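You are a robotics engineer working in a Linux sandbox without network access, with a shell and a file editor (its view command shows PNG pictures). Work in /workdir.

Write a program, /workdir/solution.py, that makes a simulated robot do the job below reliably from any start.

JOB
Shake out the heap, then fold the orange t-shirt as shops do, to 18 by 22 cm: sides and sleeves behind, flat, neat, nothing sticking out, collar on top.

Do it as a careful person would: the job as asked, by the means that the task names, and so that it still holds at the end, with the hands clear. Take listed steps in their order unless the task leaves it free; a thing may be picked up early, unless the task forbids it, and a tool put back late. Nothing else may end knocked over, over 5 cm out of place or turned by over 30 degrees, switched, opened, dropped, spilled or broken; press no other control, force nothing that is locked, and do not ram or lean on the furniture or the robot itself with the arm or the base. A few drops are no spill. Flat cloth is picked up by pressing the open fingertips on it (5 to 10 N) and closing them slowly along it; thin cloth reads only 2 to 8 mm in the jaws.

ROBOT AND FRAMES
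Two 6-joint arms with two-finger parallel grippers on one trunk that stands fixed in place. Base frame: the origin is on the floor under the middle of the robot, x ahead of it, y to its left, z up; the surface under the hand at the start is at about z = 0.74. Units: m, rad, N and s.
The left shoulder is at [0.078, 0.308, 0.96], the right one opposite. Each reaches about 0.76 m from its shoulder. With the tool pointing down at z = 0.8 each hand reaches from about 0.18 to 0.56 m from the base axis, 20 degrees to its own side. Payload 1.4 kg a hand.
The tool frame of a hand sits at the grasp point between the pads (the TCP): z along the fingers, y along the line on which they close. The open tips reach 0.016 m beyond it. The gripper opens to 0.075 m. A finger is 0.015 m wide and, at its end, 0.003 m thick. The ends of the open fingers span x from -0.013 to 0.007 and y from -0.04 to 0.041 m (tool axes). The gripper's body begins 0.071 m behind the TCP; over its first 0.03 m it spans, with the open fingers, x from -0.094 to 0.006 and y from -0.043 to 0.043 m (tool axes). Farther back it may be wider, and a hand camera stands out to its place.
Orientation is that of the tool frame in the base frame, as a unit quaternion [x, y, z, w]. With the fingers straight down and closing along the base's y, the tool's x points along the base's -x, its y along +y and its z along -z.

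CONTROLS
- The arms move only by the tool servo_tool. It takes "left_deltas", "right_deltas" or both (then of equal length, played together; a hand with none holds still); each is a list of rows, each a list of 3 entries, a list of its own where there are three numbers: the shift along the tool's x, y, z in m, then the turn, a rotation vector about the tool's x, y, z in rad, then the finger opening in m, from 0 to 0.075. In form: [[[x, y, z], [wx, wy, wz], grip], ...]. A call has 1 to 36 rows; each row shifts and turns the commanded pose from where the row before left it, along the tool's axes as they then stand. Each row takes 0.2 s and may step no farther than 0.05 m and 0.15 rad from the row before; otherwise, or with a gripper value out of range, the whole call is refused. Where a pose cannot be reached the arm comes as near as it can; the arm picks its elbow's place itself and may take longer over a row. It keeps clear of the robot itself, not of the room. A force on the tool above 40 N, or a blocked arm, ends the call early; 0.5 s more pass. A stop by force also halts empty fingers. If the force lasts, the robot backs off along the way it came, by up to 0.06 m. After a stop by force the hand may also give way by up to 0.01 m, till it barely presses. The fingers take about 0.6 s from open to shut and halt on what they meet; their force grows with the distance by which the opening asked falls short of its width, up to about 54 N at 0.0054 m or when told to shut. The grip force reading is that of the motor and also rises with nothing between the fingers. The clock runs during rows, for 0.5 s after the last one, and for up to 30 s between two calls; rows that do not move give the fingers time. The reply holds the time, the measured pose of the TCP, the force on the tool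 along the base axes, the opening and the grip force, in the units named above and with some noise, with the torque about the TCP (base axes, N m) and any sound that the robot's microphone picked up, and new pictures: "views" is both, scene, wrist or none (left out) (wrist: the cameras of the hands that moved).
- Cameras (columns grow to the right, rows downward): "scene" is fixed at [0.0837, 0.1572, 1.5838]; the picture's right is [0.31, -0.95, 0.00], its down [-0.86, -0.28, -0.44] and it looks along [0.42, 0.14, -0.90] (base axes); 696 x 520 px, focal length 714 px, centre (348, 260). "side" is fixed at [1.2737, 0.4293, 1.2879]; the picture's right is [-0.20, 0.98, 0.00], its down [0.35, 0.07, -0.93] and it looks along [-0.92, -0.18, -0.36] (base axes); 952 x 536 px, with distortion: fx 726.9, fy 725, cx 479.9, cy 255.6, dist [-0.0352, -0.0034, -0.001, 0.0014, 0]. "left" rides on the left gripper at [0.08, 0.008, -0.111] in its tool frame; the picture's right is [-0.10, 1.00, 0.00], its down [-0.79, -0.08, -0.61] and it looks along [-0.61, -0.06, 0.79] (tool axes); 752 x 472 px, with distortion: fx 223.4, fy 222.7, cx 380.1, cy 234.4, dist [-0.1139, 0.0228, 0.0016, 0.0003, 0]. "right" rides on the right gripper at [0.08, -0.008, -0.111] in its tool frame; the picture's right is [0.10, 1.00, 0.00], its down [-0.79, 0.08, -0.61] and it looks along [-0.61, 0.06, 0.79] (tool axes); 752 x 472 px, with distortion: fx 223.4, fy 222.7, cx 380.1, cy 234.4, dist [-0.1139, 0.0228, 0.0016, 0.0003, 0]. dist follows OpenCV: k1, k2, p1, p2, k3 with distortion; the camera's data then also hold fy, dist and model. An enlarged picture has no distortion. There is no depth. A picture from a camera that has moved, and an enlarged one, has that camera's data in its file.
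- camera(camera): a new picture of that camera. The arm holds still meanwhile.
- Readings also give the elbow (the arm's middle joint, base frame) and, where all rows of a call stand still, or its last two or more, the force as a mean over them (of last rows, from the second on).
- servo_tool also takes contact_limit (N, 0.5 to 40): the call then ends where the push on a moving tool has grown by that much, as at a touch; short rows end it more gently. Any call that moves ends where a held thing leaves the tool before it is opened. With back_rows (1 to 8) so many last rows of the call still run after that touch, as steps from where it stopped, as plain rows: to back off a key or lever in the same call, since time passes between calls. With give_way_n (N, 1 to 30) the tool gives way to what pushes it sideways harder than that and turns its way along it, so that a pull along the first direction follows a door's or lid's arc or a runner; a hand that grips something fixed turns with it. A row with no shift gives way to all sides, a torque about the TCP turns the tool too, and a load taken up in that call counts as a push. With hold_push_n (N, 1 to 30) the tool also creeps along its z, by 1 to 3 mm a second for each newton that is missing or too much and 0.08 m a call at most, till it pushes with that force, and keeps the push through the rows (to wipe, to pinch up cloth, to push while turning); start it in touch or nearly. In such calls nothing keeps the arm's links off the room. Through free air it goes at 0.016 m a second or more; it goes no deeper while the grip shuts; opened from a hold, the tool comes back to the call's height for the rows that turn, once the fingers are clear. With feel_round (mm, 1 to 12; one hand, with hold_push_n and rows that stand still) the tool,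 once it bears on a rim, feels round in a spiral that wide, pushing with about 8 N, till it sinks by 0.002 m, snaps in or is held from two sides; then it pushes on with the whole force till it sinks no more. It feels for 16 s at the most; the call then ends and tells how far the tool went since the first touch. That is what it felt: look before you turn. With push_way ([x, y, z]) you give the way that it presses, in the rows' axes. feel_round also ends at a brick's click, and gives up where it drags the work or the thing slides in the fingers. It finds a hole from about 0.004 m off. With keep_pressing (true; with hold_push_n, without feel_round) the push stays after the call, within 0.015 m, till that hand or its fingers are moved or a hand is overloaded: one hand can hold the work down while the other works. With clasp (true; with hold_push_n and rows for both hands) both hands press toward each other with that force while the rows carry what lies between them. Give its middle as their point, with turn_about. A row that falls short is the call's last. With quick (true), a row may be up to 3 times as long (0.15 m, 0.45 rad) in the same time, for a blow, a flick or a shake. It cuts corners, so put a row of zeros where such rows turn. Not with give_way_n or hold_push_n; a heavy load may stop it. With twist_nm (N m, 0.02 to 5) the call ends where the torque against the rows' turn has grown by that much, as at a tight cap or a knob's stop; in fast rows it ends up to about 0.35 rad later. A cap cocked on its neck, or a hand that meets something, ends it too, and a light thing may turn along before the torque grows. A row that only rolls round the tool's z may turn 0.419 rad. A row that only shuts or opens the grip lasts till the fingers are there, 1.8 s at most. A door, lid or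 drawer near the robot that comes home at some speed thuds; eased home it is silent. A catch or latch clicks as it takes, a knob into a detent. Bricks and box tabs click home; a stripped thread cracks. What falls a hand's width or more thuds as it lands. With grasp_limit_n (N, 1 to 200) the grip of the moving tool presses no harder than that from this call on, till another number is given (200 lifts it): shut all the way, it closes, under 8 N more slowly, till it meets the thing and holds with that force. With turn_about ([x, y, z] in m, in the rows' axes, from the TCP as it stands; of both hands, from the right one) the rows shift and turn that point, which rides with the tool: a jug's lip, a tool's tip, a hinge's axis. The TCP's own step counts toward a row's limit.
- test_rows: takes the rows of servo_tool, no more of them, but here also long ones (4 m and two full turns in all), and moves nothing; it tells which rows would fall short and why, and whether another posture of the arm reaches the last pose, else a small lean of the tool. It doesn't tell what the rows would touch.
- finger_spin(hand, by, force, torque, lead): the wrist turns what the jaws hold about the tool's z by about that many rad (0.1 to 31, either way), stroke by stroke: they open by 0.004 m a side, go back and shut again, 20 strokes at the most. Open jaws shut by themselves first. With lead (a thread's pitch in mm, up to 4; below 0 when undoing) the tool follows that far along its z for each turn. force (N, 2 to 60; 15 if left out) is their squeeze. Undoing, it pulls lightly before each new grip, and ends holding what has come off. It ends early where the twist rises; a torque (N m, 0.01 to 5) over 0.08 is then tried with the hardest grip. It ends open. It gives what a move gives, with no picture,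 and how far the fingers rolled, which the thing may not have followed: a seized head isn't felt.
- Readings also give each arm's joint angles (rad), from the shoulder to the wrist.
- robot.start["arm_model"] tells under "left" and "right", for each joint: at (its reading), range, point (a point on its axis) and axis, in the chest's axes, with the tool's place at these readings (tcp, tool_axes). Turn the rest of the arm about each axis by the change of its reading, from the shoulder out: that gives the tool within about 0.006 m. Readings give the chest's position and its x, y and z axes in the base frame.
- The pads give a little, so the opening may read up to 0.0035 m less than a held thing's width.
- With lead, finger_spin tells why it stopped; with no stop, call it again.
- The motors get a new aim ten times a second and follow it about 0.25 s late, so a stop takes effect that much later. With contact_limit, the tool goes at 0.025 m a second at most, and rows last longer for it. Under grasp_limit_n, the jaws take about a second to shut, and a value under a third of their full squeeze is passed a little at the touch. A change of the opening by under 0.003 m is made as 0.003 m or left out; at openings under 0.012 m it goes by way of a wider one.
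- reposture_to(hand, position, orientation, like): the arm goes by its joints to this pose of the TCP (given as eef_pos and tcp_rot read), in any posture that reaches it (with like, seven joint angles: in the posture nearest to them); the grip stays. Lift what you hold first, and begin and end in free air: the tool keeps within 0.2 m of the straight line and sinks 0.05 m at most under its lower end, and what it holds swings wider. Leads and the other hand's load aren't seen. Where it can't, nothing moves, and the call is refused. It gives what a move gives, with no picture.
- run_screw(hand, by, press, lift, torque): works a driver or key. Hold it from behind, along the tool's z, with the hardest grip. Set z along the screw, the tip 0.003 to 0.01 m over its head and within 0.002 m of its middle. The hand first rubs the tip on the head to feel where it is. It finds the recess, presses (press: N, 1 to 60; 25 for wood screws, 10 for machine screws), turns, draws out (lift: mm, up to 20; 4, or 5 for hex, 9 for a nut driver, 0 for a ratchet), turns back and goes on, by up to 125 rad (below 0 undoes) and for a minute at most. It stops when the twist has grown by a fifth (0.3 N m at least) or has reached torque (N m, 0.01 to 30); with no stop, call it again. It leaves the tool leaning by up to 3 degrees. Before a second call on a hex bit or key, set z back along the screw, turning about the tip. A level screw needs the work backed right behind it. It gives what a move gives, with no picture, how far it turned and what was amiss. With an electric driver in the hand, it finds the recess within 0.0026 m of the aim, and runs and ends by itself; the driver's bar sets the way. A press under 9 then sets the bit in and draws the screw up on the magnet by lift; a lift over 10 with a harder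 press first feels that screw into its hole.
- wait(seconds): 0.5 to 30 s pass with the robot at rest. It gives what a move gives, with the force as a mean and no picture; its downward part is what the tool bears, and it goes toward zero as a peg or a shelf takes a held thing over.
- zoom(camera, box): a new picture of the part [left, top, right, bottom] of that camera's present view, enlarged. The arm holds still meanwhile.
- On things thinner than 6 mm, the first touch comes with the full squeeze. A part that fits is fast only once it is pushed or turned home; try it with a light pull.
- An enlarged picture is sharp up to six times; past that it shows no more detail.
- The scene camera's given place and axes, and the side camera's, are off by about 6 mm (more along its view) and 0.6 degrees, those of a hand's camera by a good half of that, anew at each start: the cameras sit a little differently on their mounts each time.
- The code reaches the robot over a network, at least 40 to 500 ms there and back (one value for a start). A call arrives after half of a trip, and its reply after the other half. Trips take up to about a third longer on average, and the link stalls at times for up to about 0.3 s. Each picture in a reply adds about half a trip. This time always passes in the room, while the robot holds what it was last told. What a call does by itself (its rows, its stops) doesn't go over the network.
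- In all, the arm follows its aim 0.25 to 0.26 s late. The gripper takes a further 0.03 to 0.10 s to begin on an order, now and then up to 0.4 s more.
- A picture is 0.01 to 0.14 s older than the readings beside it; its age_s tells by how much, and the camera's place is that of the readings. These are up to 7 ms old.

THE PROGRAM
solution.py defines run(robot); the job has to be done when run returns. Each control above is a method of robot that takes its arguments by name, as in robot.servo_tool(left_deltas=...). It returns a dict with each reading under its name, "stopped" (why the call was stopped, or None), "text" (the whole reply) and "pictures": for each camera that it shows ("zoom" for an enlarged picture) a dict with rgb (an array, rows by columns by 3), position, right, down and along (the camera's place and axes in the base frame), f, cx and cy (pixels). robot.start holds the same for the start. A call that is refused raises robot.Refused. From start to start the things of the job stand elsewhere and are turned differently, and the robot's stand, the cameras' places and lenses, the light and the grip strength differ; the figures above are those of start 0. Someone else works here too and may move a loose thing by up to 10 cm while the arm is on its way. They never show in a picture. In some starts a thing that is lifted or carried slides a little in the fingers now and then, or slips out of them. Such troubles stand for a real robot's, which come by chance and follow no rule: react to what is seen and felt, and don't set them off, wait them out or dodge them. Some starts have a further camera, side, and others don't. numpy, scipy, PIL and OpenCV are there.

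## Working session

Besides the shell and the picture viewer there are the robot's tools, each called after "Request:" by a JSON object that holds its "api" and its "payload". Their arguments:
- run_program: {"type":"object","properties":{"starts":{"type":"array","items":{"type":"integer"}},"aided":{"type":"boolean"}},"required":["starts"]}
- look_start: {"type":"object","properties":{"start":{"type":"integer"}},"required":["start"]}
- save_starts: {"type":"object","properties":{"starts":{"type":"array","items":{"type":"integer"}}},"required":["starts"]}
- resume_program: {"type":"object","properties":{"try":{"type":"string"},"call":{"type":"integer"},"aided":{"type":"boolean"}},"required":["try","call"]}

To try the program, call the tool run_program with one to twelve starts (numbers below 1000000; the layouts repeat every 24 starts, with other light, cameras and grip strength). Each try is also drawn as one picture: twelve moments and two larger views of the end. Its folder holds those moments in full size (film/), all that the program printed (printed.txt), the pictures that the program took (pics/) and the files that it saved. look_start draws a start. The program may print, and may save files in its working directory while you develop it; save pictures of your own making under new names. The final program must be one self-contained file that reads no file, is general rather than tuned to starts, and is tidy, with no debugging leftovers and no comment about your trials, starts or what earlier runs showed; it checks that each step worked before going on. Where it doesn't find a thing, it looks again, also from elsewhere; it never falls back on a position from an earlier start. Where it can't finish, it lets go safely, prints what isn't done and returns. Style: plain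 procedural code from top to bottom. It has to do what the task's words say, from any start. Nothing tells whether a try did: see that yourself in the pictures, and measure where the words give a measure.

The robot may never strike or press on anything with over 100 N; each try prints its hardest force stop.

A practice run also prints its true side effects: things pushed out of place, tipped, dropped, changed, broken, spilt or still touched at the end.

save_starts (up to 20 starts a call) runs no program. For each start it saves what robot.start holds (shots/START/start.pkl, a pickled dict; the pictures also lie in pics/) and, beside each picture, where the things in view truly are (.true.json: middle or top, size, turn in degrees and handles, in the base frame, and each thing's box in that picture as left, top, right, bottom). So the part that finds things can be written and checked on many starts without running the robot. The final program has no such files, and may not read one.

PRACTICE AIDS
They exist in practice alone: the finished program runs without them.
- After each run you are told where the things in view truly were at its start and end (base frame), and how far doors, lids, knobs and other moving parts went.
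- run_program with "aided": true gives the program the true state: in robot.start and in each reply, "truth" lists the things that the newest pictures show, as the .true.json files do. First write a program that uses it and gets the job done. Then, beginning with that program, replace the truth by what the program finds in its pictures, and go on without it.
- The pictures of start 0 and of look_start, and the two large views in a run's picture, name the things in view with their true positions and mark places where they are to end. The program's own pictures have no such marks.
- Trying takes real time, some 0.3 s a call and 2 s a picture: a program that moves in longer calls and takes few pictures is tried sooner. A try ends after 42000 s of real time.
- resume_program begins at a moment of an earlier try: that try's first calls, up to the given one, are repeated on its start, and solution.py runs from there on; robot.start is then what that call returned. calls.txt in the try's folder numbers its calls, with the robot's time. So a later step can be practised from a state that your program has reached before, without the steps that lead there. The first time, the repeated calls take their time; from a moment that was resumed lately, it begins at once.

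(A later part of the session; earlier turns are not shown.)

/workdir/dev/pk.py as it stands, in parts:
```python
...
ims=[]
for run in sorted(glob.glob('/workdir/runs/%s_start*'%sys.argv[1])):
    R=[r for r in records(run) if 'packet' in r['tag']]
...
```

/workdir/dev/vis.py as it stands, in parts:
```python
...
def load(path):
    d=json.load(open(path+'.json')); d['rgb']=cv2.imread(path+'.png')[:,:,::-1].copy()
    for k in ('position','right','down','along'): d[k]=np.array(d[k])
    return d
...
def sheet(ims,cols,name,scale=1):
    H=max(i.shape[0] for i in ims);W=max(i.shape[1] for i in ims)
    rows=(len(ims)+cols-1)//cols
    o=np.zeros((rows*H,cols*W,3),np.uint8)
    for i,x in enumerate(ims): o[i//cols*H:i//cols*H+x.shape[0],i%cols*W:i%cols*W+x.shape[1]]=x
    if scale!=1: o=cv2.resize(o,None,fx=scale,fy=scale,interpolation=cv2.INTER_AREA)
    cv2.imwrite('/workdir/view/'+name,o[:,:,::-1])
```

```bash
cd /workdir; sed -n 420,860p solution.py
```

```text
        remember(view)
    table["top"] = shaped(hull_of(table["worth"] > 0.05), cv2.MORPH_DILATE, 0.02)


def chart_room(views, mask):
    """Notes where no other thing stands; the parts that the arms may hide stay as the first views showed them."""
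    bare = shaped(np.any([colours(view)[0] for view in views], 0), cv2.MORPH_OPEN, 0.01)
    free = shaped(bare | shaped(mask, cv2.MORPH_DILATE, 0.02), cv2.MORPH_CLOSE, 0.03)
    free = table["free"] = np.where((GRID[..., 0] > 0.4) & (GRID[..., 1] > -0.08), free, table.get("free", free))
    table["room"] = CELL * (distance_transform_edt(free) - distance_transform_edt(~free))


# ---------------------------------------------------------------- handling cloth

HULL = np.array([[x, y, z] for x in (-0.094, -0.045, 0.006) for y in (-0.055, 0, 0.055) for z in (-0.075, -0.12)] +
                [[0.1, y, z] for y in (-0.025, 0.025) for z in (-0.1, -0.13)] + [[0, -0.04, -0.2], [0, 0.04, -0.2]])
BEAM = np.array([0.172, 0.47, 0.89])
BRISK = {"quick": True, "step": 0.08}
SQUEEZE = {"grasp_limit_n": 45}


def wrapped(angle):
    return (angle + np.pi) % (2 * np.pi) - np.pi


def cells(points):
    """The grid's indices of these points."""
    indices = np.clip(np.round((points[..., :2] - GRID_ORIGIN) / CELL), 0, np.array(GRID_SHAPE) - 1).astype(int)
    return indices[..., 0], indices[..., 1]


def headed(hand, position, heading, opening=None, tilt=0.0):
    """An aim with the fingers down and as near to this heading as the wrist turns."""
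    radial = angle_of(np.asarray(position[:2]) - ARM_BASE[hand])
    return to(position, facing(radial + np.clip(wrapped(heading - radial), -1.85, 1.85), tilt), opening)


def tilt_of(orientation):
    return np.arcsin(-orientation[2, 0])


def ways_to_stand(hand, spot, closing, heading, tilt):
    """The best orientations in which the fingertips reach a spot on the table, clear of the robot's beam and of
    other things, closing as nearly as they can along a direction, near to a heading and a tilt; with their costs."""
    changes, sides, tilts = np.meshgrid(np.arange(-1.5, 1.51, 0.125), (-1, 1), np.arange(-0.52, 0.62, 0.08))
    headings = angle_of(closing) + sides * np.pi / 2 + changes
    costs = (3 * abs(changes) + abs(tilts - tilt) + 0.4 * abs(wrapped(headings - heading))).ravel()
    orientations = Rotation.from_euler("ZY", np.c_[headings.ravel(), np.pi - tilts.ravel()]).as_matrix()
    positions = at(spot, TABLE) - FINGERTIP * orientations[:, :, 2]
    hulls = positions[:, None] + HULL @ orientations.transpose(0, 2, 1)
    touching = (table["room"][cells(hulls)] < 0.04) & (hulls[..., 0] > 0.4) & (hulls[..., 2] < TABLE + 0.1)
    clear = ~np.any(touching | np.all(hulls < BEAM, 2), 1)
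    ways = []
    for k in sorted(np.flatnonzero(clear), key=costs.__getitem__):
        wrist = wrist_angles(hand, positions[k], orientations[k])
        if abs(wrist[2]) < 1.9 and all(reach_margin(hand, positions[k] + UP * dz, *wrist) > 0 for dz in (-0.02, 0.03)):
            ways.append((costs[k], orientations[k], hulls[k]))
            if len(ways) == 60:
                break
    return ways


def stances_for(wishes):
    """An orientation for each hand's wish (spot, closing, heading, tilt), such that the hands keep apart."""
    ways = [ways_to_stand(hand, *wishes[hand]) if hand in wishes else
            [(0, aim[hand][1], aim[hand][0] + HULL @ aim[hand][1].T)] for hand in HANDS]
    for left, right in sorted(product(*ways), key=lambda both: both[0][0] + both[1][0]):
        leaning_apart = min(tilt_of(left[1]), tilt_of(right[1])) > 0.5
        if cdist(left[2], right[2]).min() > (0.015 if leaning_apart else 0.05):
            return {hand: way[1] for hand, way in zip(HANDS, (left, right)) if hand in wishes}
    raise Setback("the hands can't reach the cloth")


def tips_at(hand, spot, height, orientation, opening=None):
    """The aim that truly brings the fingertips this high over a spot."""
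    position = at(spot, TABLE + height) - FINGERTIP * orientation[:, 2] - shift[hand]
    return to(position, turn(-wrist_axes(hand, position, orientation) @ droop[hand]) @ orientation, opening)


def above(hand, height):
    return to(aim[hand][0] + UP * height)


def hover(robot, spots, stances, openings):
    """Brings the hands just over their spots and gives what each one's camera sees from there."""
    shift.update({hand: np.zeros(3) for hand in spots})
    ways = [{hand: tips_at(hand, spots[hand], height, stances[hand], openings[hand]) for hand in spots}
            for height in (0.135, 0.085, 0.06, 0.055)]
    views = {view["camera"]: view for view in views_of(move(robot, *ways, views="wrist", **BRISK))}
    renew_aims(spots, 0.016)
    for hand in spots:
        shift[hand] = views[hand]["error"][3:] + (measured(hand)[0] - aim[hand][0]) * [0.5, 0.5, 0]
    return views


def press_depth(hand, spot):
    """How far under the table to aim for a light press; an arm is softer the farther it reaches."""
    return 0.007 + 0.045 * np.sum((spot - ARM_BASE[hand]) ** 2)


def press_and_close(robot, spots, stances):
    """Presses the open fingertips on their spots and closes them."""
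    depths = {hand: press_depth(hand, spots[hand]) for hand in spots}
    ways = [{hand: tips_at(hand, spots[hand], height - share * depths[hand], stances[hand]) for hand in spots}
            for height, share in ((0.033, 0), (0.018, 0), (0.008, 0), (0.005, 0.5), (0.001, 1), (0, 1))]
    shut = {hand: to(opening=0.0) for hand in spots}
    try:
        move(robot, *ways, shut, lag=0.05, **SQUEEZE)
    except Setback:  # stopped by the force of the table: the fingers are down already
        move(robot, shut, **SQUEEZE)


def farthest(mask, way, near=None, within=0.0):
    """The point of a mask that lies farthest in a direction, of those near a point if one is given."""
    points = GRID[mask]
    if near is not None:
        points = points[np.linalg.norm(points - near, axis=1) < within]
    if len(points) < 30:
        raise Setback("no cloth is where it was expected")
    return points[np.argpartition(points @ way, -5)[-5:]].mean(0)


def tip_of(mask, way):
    """The outline's farthest corner in a direction, and the way that it points."""
    points, tip = GRID[mask], None
    for _ in range(2):
        tip = farthest(mask, way, tip, 0.05)
        outward = unit(tip - points[np.linalg.norm(points - tip, axis=1) < 0.045].mean(0))
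        way = unit(way + outward)
    return tip, unit(way + outward)


def corner_near(mask, point, outward):
    return farthest(mask, outward, point, 0.045)


def end_near(mask, point, outward):
    return farthest(mask, outward, point, 0.16)


def edge_near(mask, point, outward):
    """Where the line through a point leaves the outline."""
    ahead, aside = ((GRID[mask] - point) @ np.array([outward, outward[::-1] * (-1, 1)]).T).T
    ahead = ahead[(abs(aside) < 0.005) & (abs(ahead) < 0.045)]
    if len(ahead) < 10:
        raise Setback("no cloth is where it was expected")
    return point + outward * np.sort(ahead)[-3]


def grip(point, outward, heading, find=corner_near, inward=None, aside=0.0, tilt=0.0, bite=0.028):
    """Where to pinch: beside a point of the outline that is looked for again from near, closing along inward. One
    finger comes down on the cloth, a bite from its edge, and the other overhangs it."""
    return {"point": point, "outward": outward, "heading": heading, "find": find, "aside": aside, "tilt": tilt,
            "inward": -outward if inward is None else inward, "bite": bite, "overhang": 0.009}


def holds_cloth(hand, thickness=0.0006):
    return aim[hand][2] == 0 and reading[hand + "_width"] > thickness


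def check_hold(hands):
    for hand in hands:
        if not holds_cloth(hand):
            raise Setback("the %s hand holds no cloth" % hand)


def plan_pinch(grips):
    """The spots between the open fingers, the hands' stances over them, and their openings."""
    spots = {hand: g["point"] + g["aside"] + g["inward"] * (g["bite"] - g["overhang"]) / 2 for hand, g in grips.items()}
    stances = stances_for({hand: (spots[hand], g["inward"], g["heading"], g["tilt"]) for hand, g in grips.items()})
    return spots, stances, {hand: g["bite"] + g["overhang"] for hand, g in grips.items()}


def pinch(robot, grips):
    """Pinches up all layers of the cloth's edge; gives the points under the inner fingers, with the hands'
    orientations."""
    held = {}
    for _ in range(4):
        views, moved = hover(robot, *plan_pinch(grips)), 0
        for hand, g in grips.items():
            found = g["find"](shirt_mask([views[hand]]), g["point"], g["outward"])
            g["point"], moved = found, max(moved, np.linalg.norm(found - g["point"]))
        if moved > 0.035:
            continue
        spots, stances, openings = plan_pinch(grips)
        for hand, g in grips.items():
            closing = stances[hand][:2, 1]
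            held[hand] = spots[hand] + np.sign(closing @ g["inward"]) * closing * openings[hand] / 2, stances[hand]
        press_and_close(robot, spots, stances)
        missed = [hand for hand in grips if not holds_cloth(hand, 0.0012)]
        if not missed:
            return held
        let_go(robot, missed)
        grips = {hand: dict(g, bite=g["bite"] + 0.008, overhang=g["overhang"] - 0.003)
                 for hand, g in grips.items() if hand in missed}
    raise Setback("the fingers catch no cloth")


def shake(robot, hands):
    """Flaps the hanging cloth to and fro."""
    rest = {hand: aim[hand][0] for hand in hands}
    swings = ({hand: to(rest[hand] + (0.07 * swing, 0, 0)) for hand in hands} for swing in (1, -1, 1, -1, 1, -1, 0))
    move(robot, *swings, step=0.145, lag=0.15, quick=True)
    move(robot, *[{hand: to() for hand in hands}] * 2, lag=0.06)
    check_hold(hands)


def drawn_back(hand, height):
    """The hand's aim, drawn back along its fingers till it is at least this high."""
    position, orientation, _ = aim[hand]
    return to(position - orientation[:, 2] * max(height - position[2], 0) / max(-orientation[2, 2], 0.7))


def let_go(robot, hands):
    move(robot, {hand: to(opening=0.04) for hand in hands},
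         {hand: drawn_back(hand, aim[hand][0][2] + 0.06) for hand in hands}, lag=0.06)


def brush_off(robot, ways):
    """Lets go close over the table, and strokes the pinched edges flat in these directions."""
    move(robot, {hand: to(opening=0.016) for hand in ways},
         {hand: to(aim[hand][0] + at(0.02 * way, 0.004), None, 0.04) for hand, way in ways.items()},
         {hand: to(aim[hand][0] + at(0.03 * way, 0.05)) for hand, way in ways.items()}, lag=0.06)


def nudge(robot, wish, by):
    """The left hand pinches the cloth and draws it this far over the table."""
    spot, stance = pinch(robot, {"left": wish})["left"]
    move(robot, *({"left": tips_at("left", spot + share * by, 0.012, stance)} for share in (0, 1)), step=0.02)
    let_go(robot, ["left"])


def span():
    return np.linalg.norm(measured("left")[0] - measured("right")[0])


def stretch(robot):
    """Draws the hands apart till the cloth between them is just taut, and gives their distance."""
    while True:
        check_hold(HANDS)
        apart = aim["left"][0] - aim["right"][0]
        if np.linalg.norm(apart) - span() > 0.0105 or span() > 0.53:
            return span()
        step = 0.016 * unit(apart)
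        move(robot, {"left": to(aim["left"][0] + step), "right": to(aim["right"][0] - step)})


def carry_over(robot, start, orientation, target):
    """The left hand carries a pinched edge over in an arc, and brushes it flat in letting go."""
    closing = orientation[:2, 1]
    arrival = stances_for({"left": (target, closing, angle_of(closing) - np.pi / 2, tilt_of(orientation))})["left"]
    ways = []
    for angle in np.linspace(0.7, np.pi, 6):
        spot = start + (target - start) * (1 - np.cos(angle)) / 2
        height = 0.006 * (1 + angle / np.pi) + (0.012 + 0.3 * np.linalg.norm(target - start)) * np.sin(angle)
        ways.append({"left": tips_at("left", spot, height, orientation if angle < 1.5 else arrival)})
    move(robot, *ways, step=0.035)
    check_hold(["left"])
    brush_off(robot, {"left": unit(target - start)})


# ---------------------------------------------------------------- finding the shirt
# A frame is the middle of the hem and the shirt's axes: u across it, away from the robot, and v toward the collar.

HEM_CORNER, NECK_POINT, SLEEVE_TIP = np.array([0.157, 0]), np.array([0.053, 0.443]), np.array([0.245, 0.335])
FAR_SIDE = np.array([(0, 0), HEM_CORNER, (0.157, 0.262), (0.195, 0.255), SLEEVE_TIP, NECK_POINT, (0.01, 0.428)])
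SHOULDER_OUT = np.array([0.49, 0.87])
NEAR = np.array([-1, 1])

OVERVIEW = {"left": headed("left", (0.3, 0.44, 1.15), 0.25, 0.0),
            "right": headed("right", (0.33, -0.08, 1.08), 2.0, 0.0)}
END_VIEW = {"left": headed("left", (0.32, 0.56, 1.04), -0.9, 0.0),
            "right": headed("right", (0.33, -0.03, 0.98), 1.57, 0.0)}
SIDE_VIEW = {"left": headed("left", (0.33, 0.45, 1.0), -1.0, 0.0),
             "right": headed("right", (0.3, -0.12, 0.98), 0.7, 0.0)}
MIDDLE_VIEW = {"left": headed("left", (0.33, 0.24, 1.0), -1.57, 0.0, tilt=0.2),
               "right": headed("right", (0.33, -0.03, 1.0), 1.57, 0.0)}
PARKED = {"left": headed("left", (0.28, 0.53, 1.0), -1.2), "right": headed("right", (0.28, -0.27, 1.0), 1.5)}


def frame_at(origin, angle):
    return np.array(origin, float), np.array([direction(angle - np.pi / 2), direction(angle)])


def placed(frame, points):
    return frame[0] + np.asarray(points) @ frame[1]


def local(frame, points):
    return (points - frame[0]) @ frame[1].T


def begin(robot):
    """Takes in how the robot stands, and gives the hands' first views."""
    cast.clear()
    table.clear()
    take_readings(robot.start)
    for hand in HANDS:
        aim[hand], droop[hand], shift[hand] = measured(hand) + (0.075,), np.zeros(3), np.zeros(3)
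    return [new_view(hand, robot.start["pictures"][hand]) for hand in HANDS]


def survey(robot, views):
    """Charts the table from these views and from further places, and gives the shirt's outline."""
    for poses, cameras in ((SIDE_VIEW, "wrist"), (OVERVIEW, "both")):
        views += [new_view(*shot) for shot in move(robot, poses, views=cameras).items()]
    chart_table(views)
    mask = shirt_mask(views)
    chart_room(views, mask)
    return mask if is_shirt(mask) else find_shirt(robot)[0]


def look(robot, *stands):
    """Brings hands to one stand after another from which they see well; gives the shirt's outline and the views."""
    ways, views = [{hand: drawn_back(hand, 0.88) for hand in stands[0]}], []
    if span() < 0.24:  # the hands stand side by side, and have to pass each other before they turn
        ways.append({"left": to(ways[0]["left"][0] + (0.01, 0.15, 0.02))})
    for poses in stands:
        cameras = "both" if poses is stands[-1] and poses is not MIDDLE_VIEW else "wrist"
        views += views_of(move(robot, *ways, poses, poses, views=cameras, **BRISK))
        ways = []
    renew_aims(stands[-1], 0.011)
    mask = shirt_mask(views)
    if stands[-1] is OVERVIEW:
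        chart_room(views, mask)
    return mask, views


def is_shirt(mask):
    return mask.sum() * CELL ** 2 > 0.015


def find_shirt(robot, *first_stands):
    """The shirt's outline and the views of it, looked for from one place after another."""
    for stands in (first_stands or (END_VIEW, OVERVIEW), (SIDE_VIEW,), (MIDDLE_VIEW,), (END_VIEW, OVERVIEW)):
        mask, views = look(robot, *stands)
        if is_shirt(mask):
            return mask, views
    raise Setback("the shirt is not to be seen on the table")


def ends_of(mask):
    """The outline's two corners that lie farthest apart, the left one first, each with the way that it points."""
    hull = GRID[tuple(cv2.convexHull(np.argwhere(mask))[:, 0].T)]
    left, right = sorted(hull[list(divmod(cdist(hull, hull).argmax(), len(hull)))], key=lambda end: -end[1])
    return tip_of(mask, unit(left - right)), tip_of(mask, unit(right - left))


def fit_far_side(mask):
    """The frame in which the far side of a flat shirt best fits the outline, and how far off it is on average."""
    rim = np.concatenate([np.linspace(a, b, int(np.linalg.norm(b - a) / 0.015), endpoint=False)
                          for a, b in zip(FAR_SIDE, FAR_SIDE[1:])])
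    off = CELL * (distance_transform_edt(mask) + distance_transform_edt(~mask) - 0.5)
    shifts = 0.004 * (np.indices((41, 41)).reshape(2, -1).T - 20)
    fits = []
    for angle in np.arange(1.1, 2.1, 0.03):
        axes = frame_at((0, 0), angle)[1]
        origins = GRID[mask].mean(0) - np.array([0.03, 0.22]) @ axes + shifts
        misfits = np.minimum(off[cells(origins[:, None] + rim @ axes)], 0.03).mean(1)
        fits.append((frame_at(origins[misfits.argmin()], angle), misfits.min()))
    return min(fits, key=lambda fit: fit[1])


def corner_of(mask, frame, expected, outward, within=0.07):
    return farthest(mask, outward @ frame[1], placed(frame, expected), within)


def edge_at(mask, frame, side, level):
    """The u of the outline's near (side -1) or far (side 1) edge at this v."""
    points = local(frame, GRID[mask])
    across = points[abs(points[:, 1] - level) < 0.015, 0]
    if len(across) < 30:
        raise Setback("the shirt doesn't lie as it should")
    return side * np.percentile(side * across, 99)


def end_at(mask, frame, side, across):
    """The v of the outline's hem (side -1) or top (side 1) at this u."""
    return edge_at(mask, (frame[0], frame[1][::-1]), side, across)


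def print_colours(view, mask):
    """Where a view shows the yellow and the blue of the print on the shirt's chest."""
    inside = shaped(shaped(mask, cv2.MORPH_CLOSE, 0.04), cv2.MORPH_ERODE, 0.016)
    tints, light = tints_of(cv2.GaussianBlur(from_above(view, 0.01), (0, 0), 0.7))
    magenta, warmth = cv2.split(tints - view["table_tint"])
    return np.array([shaped(colour & inside & (light > 3.6), cv2.MORPH_OPEN, 0.002)
                     for colour in ((warmth > 0.45) & (magenta < 0.15), (warmth < 0.0) & (magenta > 0.4))])


def shows_chest(views, mask):
    return any((print_colours(view, mask) & ~hidden(view)).sum() > 30 for view in views)


# ---------------------------------------------------------------- shaking out

MIDDLE = 0.13  # the y about which both hands reach equally well
CREASE = 0.08  # the u at which the cloth is creased; a fold bulges out beyond it
HALF_WIDTH = 0.09


def take_heap(robot, mask):
    """Takes the heap by its two ends. The left hand first draws the right one to where the other hand reaches it."""
    left, right = ends_of(mask)
    if np.linalg.norm(right[0] - ARM_BASE["right"]) > 0.54:
        wish = {"left": grip(*right, -1.0, end_near)}
        start = pinch(robot, wish)["left"][0]
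        left_end = left[0] + wish["left"]["point"] - right[0]
        goal = left_end + 0.37 * unit(np.array([0.37, -0.1]) - left_end)
        move(robot, {"left": above("left", 0.04), "right": PARKED["right"]},
             {"left": headed("left", at((start + goal) / 2, 0.8), -1.0)},
             {"left": headed("left", at(goal, 0.775), -1.2)}, step=0.04)
        check_hold(["left"])
        brush_off(robot, {"left": unit(goal - left_end)})
        left, right = ends_of(find_shirt(robot, OVERVIEW)[0])
    pinch(robot, {"left": grip(*left, -0.9, end_near), "right": grip(*right, 0.9, end_near)})


def take_trailing_end(robot, holder):
    """One hand shakes the shirt and trails it over the table; the other takes the trailing end."""
    side, other = (1, "right") if holder == "left" else (-1, "left")
    move(robot, {holder: to(at(aim[holder][0], max(aim[holder][0][2], 0.92))), other: PARKED[other]},
         {holder: headed(holder, (0.33, MIDDLE, 1.34), -side)})
    shake(robot, [holder])
    move(robot, {holder: to((0.33, MIDDLE - 0.08 * side, 1.29))},
         {holder: headed(holder, (0.33, MIDDLE + 0.35 * side, 0.86), -side)})
    check_hold([holder])
    mask, _ = look(robot, {other: END_VIEW[other]})
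    end = farthest(mask, np.array([0, -side]))
    pinch(robot, {other: grip(*tip_of(mask, unit(end - aim[holder][0][:2])), side)})


def pair(x, z, width):
    """Aims for both hands, side by side and facing each other."""
    return {"left": headed("left", (x, MIDDLE + width / 2, z), -1.3, tilt=0.3),
            "right": headed("right", (x, MIDDLE - width / 2, z), 1.3, tilt=0.3)}


def shake_spread(robot, poses):
    """Lifts the shirt between both hands, draws it taut and shakes it; gives the hands' distance."""
    lifted = {hand: above(hand, 0.1) for hand in HANDS}
```

```bash
cd /workdir; sed -n 860,1278p solution.py
```

```text
    lifted = {hand: above(hand, 0.1) for hand in HANDS}
    lifted["left"][0][1] = max(aim["left"][0][1], aim["right"][0][1] + 0.2)
    move(robot, lifted, poses)
    width = stretch(robot)
    shake(robot, HANDS)
    return width


def shake_and_trail(robot, drop, reach):
    """Shakes the shirt, which hangs down this far, and lays its lower part on the table while the hands go forward.
    Gives the outline of that part and the hands' distance."""
    width = shake_spread(robot, pair(0.33, TABLE + drop + 0.11, np.clip(span(), 0.21, 0.42)))
    ways = [pair(x, TABLE + drop + height, width) for x, height in ((0.26, 0.075), (0.27, -0.005), (reach, -0.205))]
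    views = views_of(move(robot, *ways, views="both"))
    check_hold(HANDS)
    return shirt_mask(views) & (GRID[..., 0] < reach - 0.06), width


def is_hem(mask, left, right):
    """Whether the outline between two corners is straight, square and as wide as the hem."""
    width = np.linalg.norm(left - right)
    frame = frame_at((left + right) / 2, angle_of(left - right) - np.pi / 2)
    inner = placed(frame, list(product(np.linspace(-1, 1, 7) * (width / 2 - 0.025), (0.02, 0.06))))
    return 0.265 < width < 0.335 and mask[cells(inner)].all() and local(frame, GRID[mask])[:, 1].min() > -0.02


def hold_by_hem(robot):
    """Changes holds till the shirt hangs by its sleeves and its hem lies flat. Then takes it by the hem: the left
    hand at the corner, the right one at the crease."""
    moved = None
    for _ in range(4):
        mask, width = shake_and_trail(robot, SLEEVE_TIP[1], 0.46)
        left, right = (farthest(mask, np.array([-1, side])) for side in (0.6, -0.6))
        if width > 0.35 and is_hem(mask, left, right):
            along = unit(left - right)
            outward, inset = along[::-1] * (-1, 1), HEM_CORNER[0] - HALF_WIDTH
            let_go(robot, HANDS)
            pinch(robot, {"left": grip(left - 0.02 * along, outward, -1.57, edge_near, tilt=0.3),
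                          "right": grip(right + inset * along, outward, 1.57, edge_near, tilt=0.3)})
            return
        lies_left = (left + right)[1] / 2 + (right - left)[0] > MIDDLE
        moved = {"left": "right", "right": "left", None: "left" if lies_left else "right"}[moved]
        side = 1 if moved == "left" else -1
        let_go(robot, [moved])
        pinch(robot, {moved: grip(*tip_of(mask, unit(np.array([-1, 0.35 * side]))), -0.9 * side)})
    raise Setback("the shirt doesn't come to hang by its sleeves")


def hold_lengthwise(robot):
    """Shakes the shirt by its hem, then takes the right side of the collar with the left hand."""
    mask, width = shake_and_trail(robot, NECK_POINT[1] - 0.02, 0.5)
    if not 0.18 < width < 0.3:
        raise Setback("the shirt doesn't hang by its hem")
    without_sleeve = mask & (GRID[..., 1] > aim["right"][0][1] + 0.04)
    shoulder = farthest(without_sleeve, np.array([-1, -0.3])) + (0.01, -0.018)
    move(robot, {"left": to(opening=0.04)}, {"left": above("left", 0.05)},
         {"left": headed("left", (0.32, 0.24, 0.98), -1.0)}, **BRISK)
    pinch(robot, {"left": grip(shoulder, -direction(0.5), -0.6, edge_near, inward=direction(0.95), tilt=0.1)})
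    move(robot, {"left": to(aim["left"][0] + (0, 0.11, 0.1))})


def lay_place(x, reached):
    """The frame, with the hem's middle this far out, in which the open shirt has room, the left hand reaches its far
    sleeve and the right hand this point of it."""
    rim = [HEM_CORNER, (0.1, 0), (0.157, 0.06), (0.2, 0.13), (0.26, 0.2), SLEEVE_TIP, NECK_POINT, NEAR * NECK_POINT]

    def cost(frame):
        hem, sleeve = placed(frame, [reached, SLEEVE_TIP])
        faults = np.r_[0.035 - table["room"][cells(placed(frame, rim))],
                       3 * (np.linalg.norm(hem - ARM_BASE["right"]) - 0.58),
                       3 * (np.linalg.norm(sleeve - ARM_BASE["left"]) - 0.59)]
        return np.sum(np.maximum(faults, 0)) + 0.1 * abs(frame[0][1] - MIDDLE) + 0.1 * abs(frame[1][1, 0])

    frame = min((frame_at((x, y), angle) for y in np.arange(0.06, 0.3, 0.01) for angle in np.arange(1.48, 1.7, 0.03)),
                key=cost)
    return frame


def lay(robot, frame, creases, width, heading):
    """Lays the hanging shirt down toward the robot, far sleeve first, and draws it smooth; the hands have it this far
    apart, each at its crease."""
    ways = []
    lines = np.linspace(SLEEVE_TIP[0] + 0.025, -creases["right"], 8)
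    for line, ahead in [(lines[0] + 0.035, 0.03)] + [(line, 0.03) for line in lines] + [(lines[-1], 0)]:
        spots = {}
        for hand, edge, level in (("left", SLEEVE_TIP[0], 0.023 + width), ("right", HEM_CORNER[0], 0.023)):
            hanging = max(line + creases[hand], 0)
            spot = placed(frame, (min(hanging - creases[hand], edge) + ahead, level))
            spots[hand] = np.array([max(spot[0], 0.224), spot[1], TABLE + FINGERTIP + 0.008 + hanging])
        reach = spots["right"][:2] - ARM_BASE["right"]
        spots["right"][:2] = ARM_BASE["right"] + unit(reach) * min(np.linalg.norm(reach), 0.71)
        spots["left"] = spots["right"] + unit(spots["left"] - spots["right"]) * width
        ways.append({"left": headed("left", spots["left"], heading), "right": headed("right", spots["right"], 1.15)})
    move(robot, *ways, step=0.045)
    check_hold(HANDS)
    brush_off(robot, {"left": frame[1][1], "right": -1.4 * frame[1][1]})


def shake_and_lay(robot, frame, creases, width, heading, slope=0.0):
    """Shakes the shirt, held by a shoulder and the hem at least this far apart, and lays it down in a frame."""
    y = frame[0][1] + 0.013
    width = shake_spread(robot, {"left": headed("left", (0.4, y + width, 1.17 + slope), heading),
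                                 "right": headed("right", (0.4, y, 1.17), 1.15)})
    if not 0.32 < width < 0.47:
        raise Setback("the shirt doesn't hang by a shoulder and the hem")
    lay(robot, frame, creases, width, heading)


def spread_out(robot):
    """Shakes the shirt that both hands have by its sleeves, by its hem and by one side, and lays it open."""
    hold_by_hem(robot)
    hold_lengthwise(robot)
    shake_and_lay(robot, lay_place(0.31, (CREASE, 0)), {"left": 0.055, "right": HALF_WIDTH}, 0.33, -1.3, 0.12)


# ---------------------------------------------------------------- folding

LANE = 0.333  # the x of the line along which both hands reach the strip's sides
FAR_CREASE = 0.072  # the far side is folded over the near one, and bulges out more
PACKET = np.array([0.18, 0.22])


def hem_grip(mask, frame, across, bite=0.036):
    """A grip of the hem at this u. The hem is open, and one of its layers may lie set back, so the bite is long."""
    return grip(placed(frame, (across, end_at(mask, frame, -1, across))), -frame[1][1], 0.0, edge_near, bite=bite)


def beyond_right_hand(point):
    return np.linalg.norm(point - ARM_BASE["right"]) > 0.588


def turn_over(robot, mask, frame, last):
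    """Lifts the shirt by the line of its far crease, shakes it and lays it down on its other face. The side beyond
    the crease comes to lie on top."""
    outward = SHOULDER_OUT @ frame[1]
    shoulder = edge_near(mask, placed(frame, (0.097, 0.415)), outward)
    pinch(robot, {"left": grip(shoulder, outward, -0.5, edge_near), "right": hem_grip(mask, frame, 0.095)})
    frame = lay_place(0.33, (-CREASE, 0)) if last else lay_place(0.31, (CREASE, 0))
    shake_and_lay(robot, frame, dict.fromkeys(HANDS, CREASE), span(), -0.4)


def frame_by_fold(mask, frame):
    """The frame in which the near fold and the hem lie where they should."""
    low, high = (placed(frame, (edge_at(mask, frame, -1, level), level)) for level in (0.07, 0.35))
    frame = frame_at(low, angle_of(high - low))
    return placed(frame, (HALF_WIDTH, end_at(mask, frame, -1, HALF_WIDTH))), frame[1]


def lay_face_down(robot):
    """Turns the open shirt over till it lies flat on its face, its near side folded in; gives its outline and frame."""
    face_up, turns = False, 0
    for _ in range(7):
        mask, views = find_shirt(robot)
        frame, misfit = fit_far_side(mask)
        face_up = face_up or shows_chest(views, mask)
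        if misfit > 0.0135 or abs(frame[1][1, 0]) > 0.42:
            break
        askew = max(abs(edge_at(mask, frame, -1, level) + HALF_WIDTH) for level in (0.07, 0.35))
        if turns and not face_up and misfit < 0.008 and askew < 0.018 + 0.004 * turns:
            return mask, frame_by_fold(mask, frame)
        if beyond_right_hand(hem_grip(mask, frame, 0.095)["point"]):
            nudge(robot, hem_grip(mask, frame, 0.02), np.array([0.28, 0.14]) - frame[0])
        else:
            turn_over(robot, mask, frame, face_up)
            face_up, turns = not face_up, turns + 1
    raise Disarray("the shirt doesn't come to lie flat")


def fold_over(robot, frame, wish, along):
    """The left hand takes a point of the far side over its crease, and this much along it."""
    start, orientation = pinch(robot, {"left": wish})["left"]
    u, v = local(frame, start)
    carry_over(robot, start, orientation, placed(frame, (min(2 * FAR_CREASE - u, u - 0.022), v + along)))


def fold_sides(robot):
    """Lays the shirt on its face, the near side folded in, and takes the far side over: first by its sleeve, then by
    the hem's corner."""
    mask, frame = lay_face_down(robot)
    across, along = frame[1]
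    tip = corner_of(mask, frame, SLEEVE_TIP, np.array([1, 0.15]))
    fold_over(robot, frame, grip(tip, unit(across + 0.15 * along), 1.0, inward=-across, aside=-0.004 * along), -0.005)
    mask, _ = find_shirt(robot)
    edge = edge_at(mask, frame, 1, 0.03)
    if edge > HALF_WIDTH + 0.013:
        corner = placed(frame, (edge, end_at(mask, frame, -1, edge - 0.025) + 0.025))
        fold_over(robot, frame, grip(corner, across, -1.57, edge_near, tilt=0.25), 0.0)


def strip_frame(mask):
    """The frame of the shirt with both sides folded in, and its length."""
    frame = frame_at((0, 0), np.pi / 2)
    for _ in range(2):
        levels = local(frame, GRID[mask])[:, 1]
        low, high = (placed(frame, ((edge_at(mask, frame, -1, level) + edge_at(mask, frame, 1, level)) / 2, level))
                     for level in (levels.min() + 0.07, levels.max() - 0.08))
        frame = frame_at(low, angle_of(high - low))
    bottom, top = end_at(mask, frame, -1, 0), max(end_at(mask, frame, 1, across) for across in (-0.05, 0.05))
    width = np.ptp(np.percentile(local(frame, GRID[mask])[:, 0], (0.3, 99.7)))
    if not (0.38 < top - bottom < 0.46 and width < 0.225):
        raise Disarray("the sides don't lie folded in")
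    return (placed(frame, (0, bottom)), frame[1]), top - bottom


def side_grip(mask, frame, side, end, inset):
    """A grip of the strip's near (side -1) or far (side 1) edge, this far from its hem (end -1) or top (end 1).
    The hand leans away from the one on the other side."""
    level = end_at(mask, frame, end, side * 0.065) - end * inset
    point = placed(frame, (edge_at(mask, frame, side, level), level))
    return grip(point, side * frame[1][0], -1.3 * side, edge_near, tilt=0.55)


def pinch_both_sides(robot, mask, frame, end, inset):
    grips = {"left": side_grip(mask, frame, 1, end, inset), "right": side_grip(mask, frame, -1, end, inset)}
    move(robot, {hand: to((grips[hand]["point"][0], *aim[hand][0][1:])) for hand in HANDS}, **BRISK)
    return pinch(robot, grips)


def draw_by_hem(robot, mask, frame):
    """Draws the strip to the right; the left hand, reaching across, falls a little behind."""
    held = pinch_both_sides(robot, mask, frame, -1, 0.02)
    goal = frame_at((LANE - 0.008, -0.14), 1.47)
    spots = {hand: local(frame, held[hand][0]) for hand in HANDS}
    spots = {hand: np.array([np.sign(u) * max(abs(u) + 0.015, 0.068), v]) for hand, (u, v) in spots.items()}
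    arrivals = stances_for({hand: (placed(goal, spots[hand]), goal[1][0], heading, 0.55)
                            for hand, heading in zip(HANDS, (-1.3, 1.3))})
    move(robot, {hand: tips_at(hand, placed(frame, spots[hand] - (0, 0.025)), 0.028, held[hand][1]) for hand in HANDS},
         *({hand: tips_at(hand, placed(goal, spots[hand] - (0, on)), height, arrivals[hand]) for hand in HANDS}
           for on, height in ((-0.025, 0.028), (0, 0.01))), step=0.035)
    check_hold(HANDS)
    let_go(robot, HANDS)


def bring_into_reach(robot):
    """Moves the strip to where both hands reach its shoulders; gives its outline, frame and length."""
    mask, _ = find_shirt(robot)
    for _ in range(6):
        frame, length = strip_frame(mask)
        x, y = placed(frame, (0, length))
        if y > 0.32 and (frame[0][0] < 0.303 or beyond_right_hand(placed(frame, (-HALF_WIDTH, 0)))):
            goal = np.array([LANE - 0.008, min(frame[0][1] - 0.02, 0.2)])
            nudge(robot, hem_grip(mask, frame, 0.0, 0.028), goal - frame[0])
            mask, _ = find_shirt(robot)
            continue
        if y > 0.32:
            draw_by_hem(robot, mask, frame)
        elif abs(x - LANE) > 0.021:
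            nudge(robot, side_grip(mask, frame, 1, 1, 0.03), np.array([LANE - x, 0.008]))
        else:
            return mask, frame, length
        mask, _ = find_shirt(robot, MIDDLE_VIEW)
    raise Setback("the shirt doesn't come within reach")


def fold_in_half(robot):
    """Takes both shoulders over toward the hem, and gives the strip's frame. The hands stop short of the hem, for the
    pinched end comes down turned back."""
    mask, frame, length = bring_into_reach(robot)
    held = pinch_both_sides(robot, mask, frame, 1, 0.018)
    ways = []
    for angle in np.linspace(0.55, np.pi, 8):
        share = angle / np.pi
        ways.append({})
        for hand, side in zip(HANDS, (1, -1)):
            u, v = local(frame, held[hand][0])
            radius = v - length / 2
            spot = (u + 0.018 * side - 0.008 * share, length / 2 + radius * np.cos(angle) + 0.11 * share)
            height = 0.6 * radius * np.sin(angle) + 0.035 * share
            ways[-1][hand] = tips_at(hand, placed(frame, spot), height, held[hand][1])
    move(robot, *ways, step=0.035)
    check_hold(HANDS)
    let_go(robot, HANDS)
    return frame


def look_at_packet(robot):
    """The outline of the shirt that is folded in half, and whether the yellow under its collar lies free."""
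    mask, views = look(robot, MIDDLE_VIEW)
    if not is_shirt(mask):
        raise Disarray("the shirt is not where it was folded")
    mask = hull_of(shirt_mask(views, 0.015))
    return mask, any(print_colours(view, mask)[0].sum() > 180 for view in views if view["camera"] == "right")


def unroll_collar(robot, mask, frame):
    """The left hand pins the fold down, and the right one strokes the turned-back collar over the hem."""
    fold = end_at(mask, frame, 1, 0)
    middle = (edge_at(mask, frame, -1, fold - 0.04) + edge_at(mask, frame, 1, fold - 0.04)) / 2
    across, along = frame[1]
    pinning, stroking = turn(-0.7 * at(across, 0)) @ facing(angle_of(across)), facing(angle_of(along), 0.45)

    def both(pin, stroke):
        """Aims for the fingertips, each given by how far it is beyond the fold and how high."""
        return {"left": tips_at("left", placed(frame, (middle, fold + pin[0])), pin[1], pinning, 0.0),
                "right": tips_at("right", placed(frame, (middle, fold + stroke[0])), stroke[1], stroking, 0.07)}

    shift.update({hand: np.zeros(3) for hand in HANDS})
    ways = both((0.14, 0.16), (-0.08, 0.16)), both((0.08, 0.09), (-0.05, 0.09)), both((0, 0.065), (-0.04, 0.07))
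    for view in views_of(move(robot, *ways, both((-0.005, 0.06), (-0.04, 0.07)), views="wrist")):
        hand = view["camera"]
        shift[hand] = view["error"][3:] + (measured(hand)[0] - aim[hand][0]) * (0.8, 0.5, 0.5)
    pin, unloaded = (-0.02, -0.007), reading["right_ft_force"][2]
    move(robot, both((-0.02, 0.03), (-0.035, 0.07)), both((-0.02, 0), (-0.022, 0.065)),
         *(both(pin, stroke) for stroke in ((-0.022, 0.045), (-0.034, 0.025), (-0.049, 0.015))), step=0.03)
    height = 0.024 if reading["right_ft_force"][2] - unloaded > 3 else 0.016  # pressing would drag the whole packet
    move(robot, both(pin, (-0.06, height)), both(pin, (-0.105, height)), both(pin, (-0.24, 0.018)), step=0.023)
    move(robot, {hand: above(hand, 0.06) for hand in HANDS})


def bring_collar_on_top(robot, frame):
    """Strokes the collar over till the chest lies free."""
    mask, _ = look_at_packet(robot)
    for _ in range(3):
        unroll_collar(robot, mask, frame)
        mask, unrolled = look_at_packet(robot)
        if unrolled:
            return
    raise Disarray("the collar doesn't come to lie on top")


def pat_flat(robot, frame):
    """The right hand pats both sides of the packet down, from the collar to the fold."""
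    mask, _ = look_at_packet(robot)
    fold, stance = end_at(mask, frame, 1, 0), facing(angle_of(frame[1][1]), 0.2)
    ways = [{"left": to(aim["left"][0] + (0, 0.11, 0))}]
    for side, level in product((-1, 1), fold - np.linspace(0.175, 0.03, 5)):
        spot = placed(frame, (edge_at(mask, frame, side, level) - 0.03 * side, level))
        low = -press_depth("right", spot)
        ways += [{"right": tips_at("right", spot, height, stance, 0.025)}
                 for height in (0.075, 0.035, 0.005, low, low, 0.025, 0.07)]
    move(robot, *ways, lag=0.06)


def measure_packet(robot):
    """The packet's width and length, if it is a neat rectangle of the right size with its chest up."""
    mask, unrolled = look_at_packet(robot)
    size = np.sort(cv2.minAreaRect(np.argwhere(mask).astype(np.float32))[1]) * CELL
    if not unrolled or max(abs(size - PACKET)) > 0.021 or mask.sum() * CELL ** 2 < 0.87 * size.prod():
        raise Disarray("the packet is not neat, or at %.2f by %.2f m not of the right size" % tuple(size))
    return size


# ---------------------------------------------------------------- the whole job

PATIENCE = 750  # s, after which no new attempt is begun


def withdraw(robot, hands):
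    """Lets go, and takes one hand after the other up and out of the way; a hand that is held up steps aside first."""
    for hand in hands:
        side = 1 if hand == "left" else -1
        for dodge in np.array([(0, 0, 0), (-0.06, 0.03, 0.02), (0, 0.08, 0.02), (0.06, 0.04, 0.05)]) * (1, side, 1):
            try:
                move(robot, {hand: to(aim[hand][0] + dodge, None, 0.03)})
                move(robot, {hand: drawn_back(hand, 0.9)}, {hand: to(aim[hand][0] + (0, 0.1 * side, 0.17))},
                     {hand: PARKED[hand]})
                renew_aims([hand], 0.011)
                break
            except Setback:
                continue


def carriers():
    """The hands that hold the shirt up."""
    return [hand for hand in HANDS if holds_cloth(hand) and aim[hand][0][2] > 0.85]


def set_down(robot):
    """Lowers the shirt onto the table if a hand has it, and takes both hands away."""
    if carriers():
        with suppress(Setback):
            move(robot, {hand: to((LANE, aim[hand][0][1], TABLE + 0.09)) for hand in carriers()})
    withdraw(robot, HANDS)


def persist(robot, step, *arguments):
    """Does a step, and tries it again after a setback that leaves the shirt lying in order."""
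    for tries_left in (2, 1, 0):
        try:
            return step(robot, *arguments)
        except Setback as setback:
            if isinstance(setback, Disarray) or carriers() or not tries_left:
                raise
            withdraw(robot, HANDS)


def take_up_anew(robot, attempt):
    """Gets the shirt into both hands again after a setback, if it can by the far sleeve, or else by another end."""
    holder = max(carriers(), key=lambda hand: aim[hand][0][2], default=None)
    withdraw(robot, [hand for hand in HANDS if hand != holder])
    if holder is None:
        holder, way = "left", direction((1.6, 0.5, 0.5, 1.0, 2.2)[attempt % 5])
        pinch(robot, {holder: grip(*tip_of(find_shirt(robot)[0], way), -0.3)})
    take_trailing_end(robot, holder)


def run(robot):
    first_views = begin(robot)
    for attempt in range(12):
        try:
            undone = "shaking the shirt out and folding it"
            if "room" in table:
                take_up_anew(robot, attempt)
            else:
                take_heap(robot, survey(robot, first_views))
            spread_out(robot)
            undone = "folding the shirt"
            persist(robot, fold_sides)
            frame = persist(robot, fold_in_half)
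            persist(robot, bring_collar_on_top, frame)
            persist(robot, pat_flat, frame)
            print("The shirt is shaken out and folded to %.3f by %.3f m." % tuple(persist(robot, measure_packet)))
            return
        except Setback as setback:
            trouble = str(setback)
            if reading["t"] > PATIENCE:
                break
    set_down(robot)
    print("Not done: %s, for %s." % (undone, trouble))
```

```bash
cd /workdir/dev; cat > ends.py <<'EOF'
import sys, glob, numpy as np, cv2
from vis import *
ims=[]
for run in sorted(glob.glob('/workdir/runs/%s_start*'%sys.argv[1])):
    p=sorted(glob.glob(run+'/pics/*_left.png'))[-1][:-4]
    pic=load(p)
    # a pinhole view aimed at the packet
    rgb=pic['rgb'].astype(int)
    m=((rgb[...,0]>rgb[...,1]*1.35)&(rgb[...,1]>rgb[...,2]*1.1)&(rgb[...,0]>70)).astype(np.uint8)
    m[260:]=0; m[:,:200]=0; m[:,560:]=0
    n,l,st,c=cv2.connectedComponentsWithStats(m)
    k=1+np.argmax(st[1:,4]); x,y,w,h=st[k,:4]
    cx,cy=x+w//2,y+h//2
    x0,y0=max(cx-95,0),max(cy-95,0)
    im=cv2.resize(pic['rgb'][y0:y0+190,x0:x0+190],(400,400),interpolation=cv2.INTER_CUBIC)
    cv2.putText(im,run[-3:],(5,20),0,0.7,(255,255,0),2)
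    ims.append(im)
sheet(ims,4,'a.png',1)
EOF
python ends.py 038
```

```text
(no output)
```

View /workdir/view/a.png

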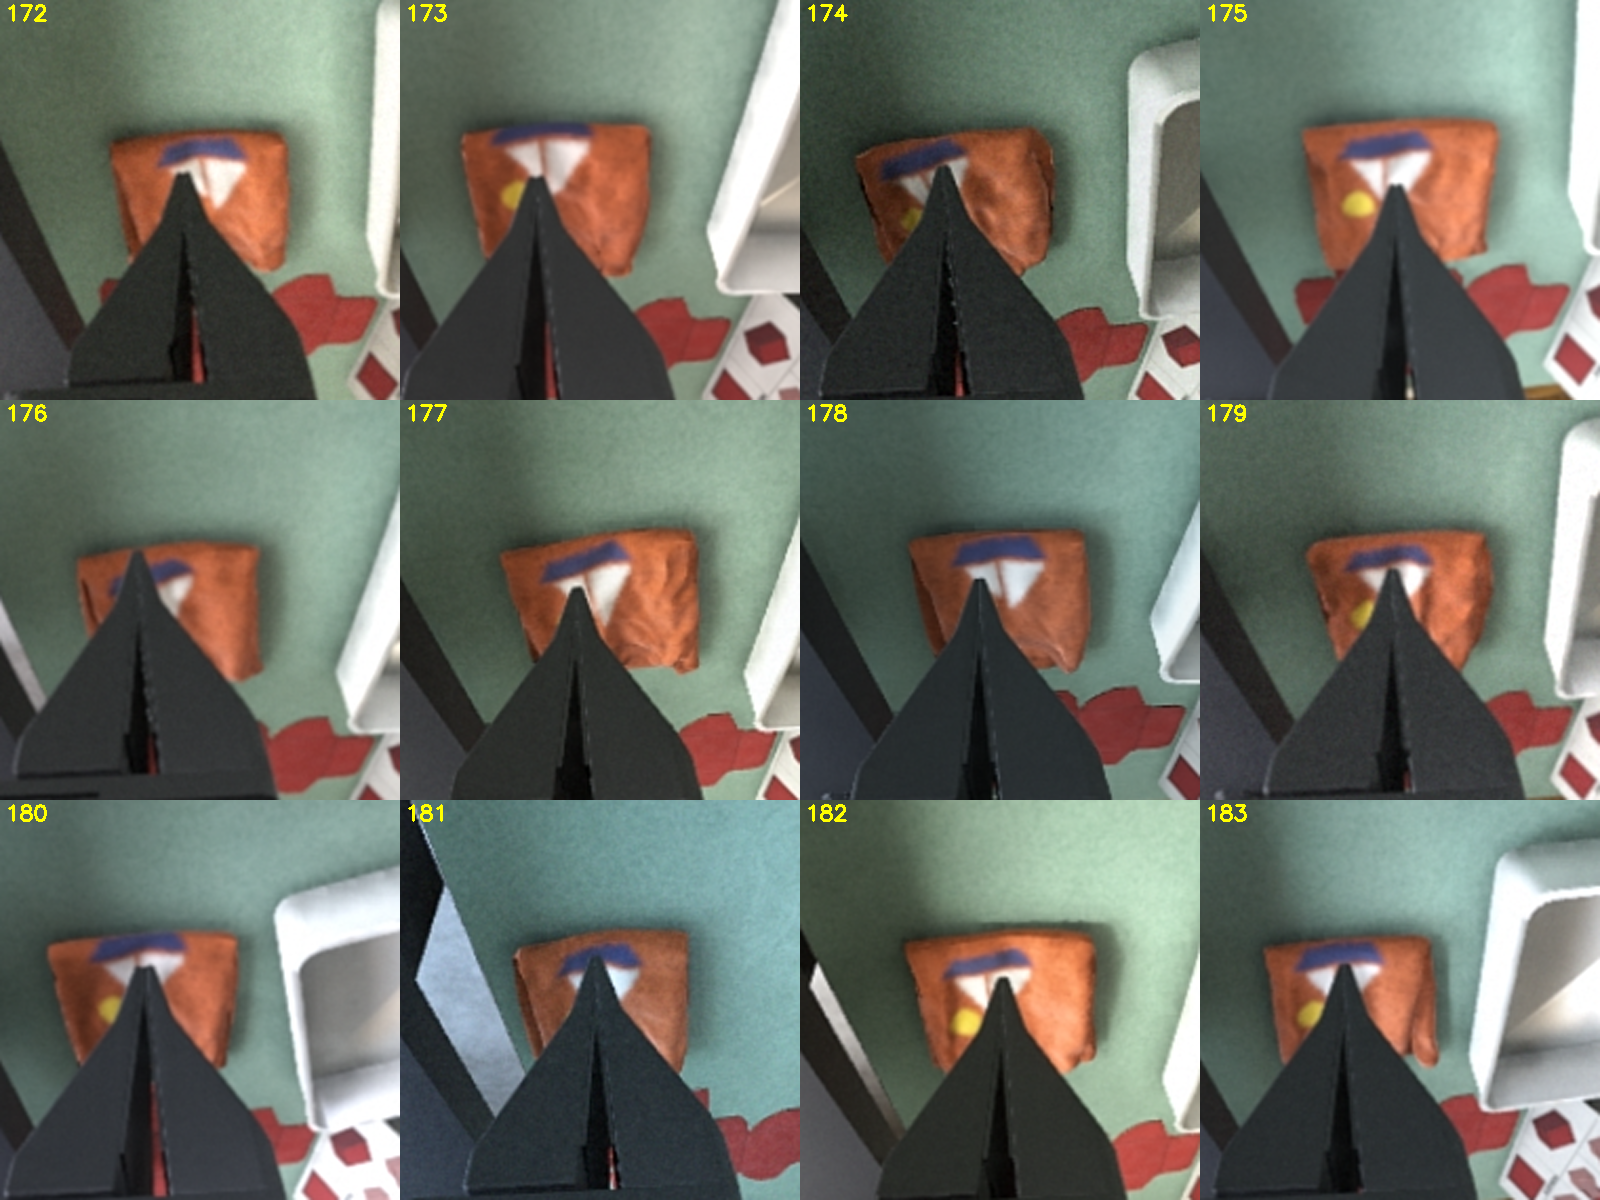

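```bash
cd /workdir/dev; sed -i "s/_left.png/_right.png/" ends.py; python ends.py 038
```

```text
(no output)
```

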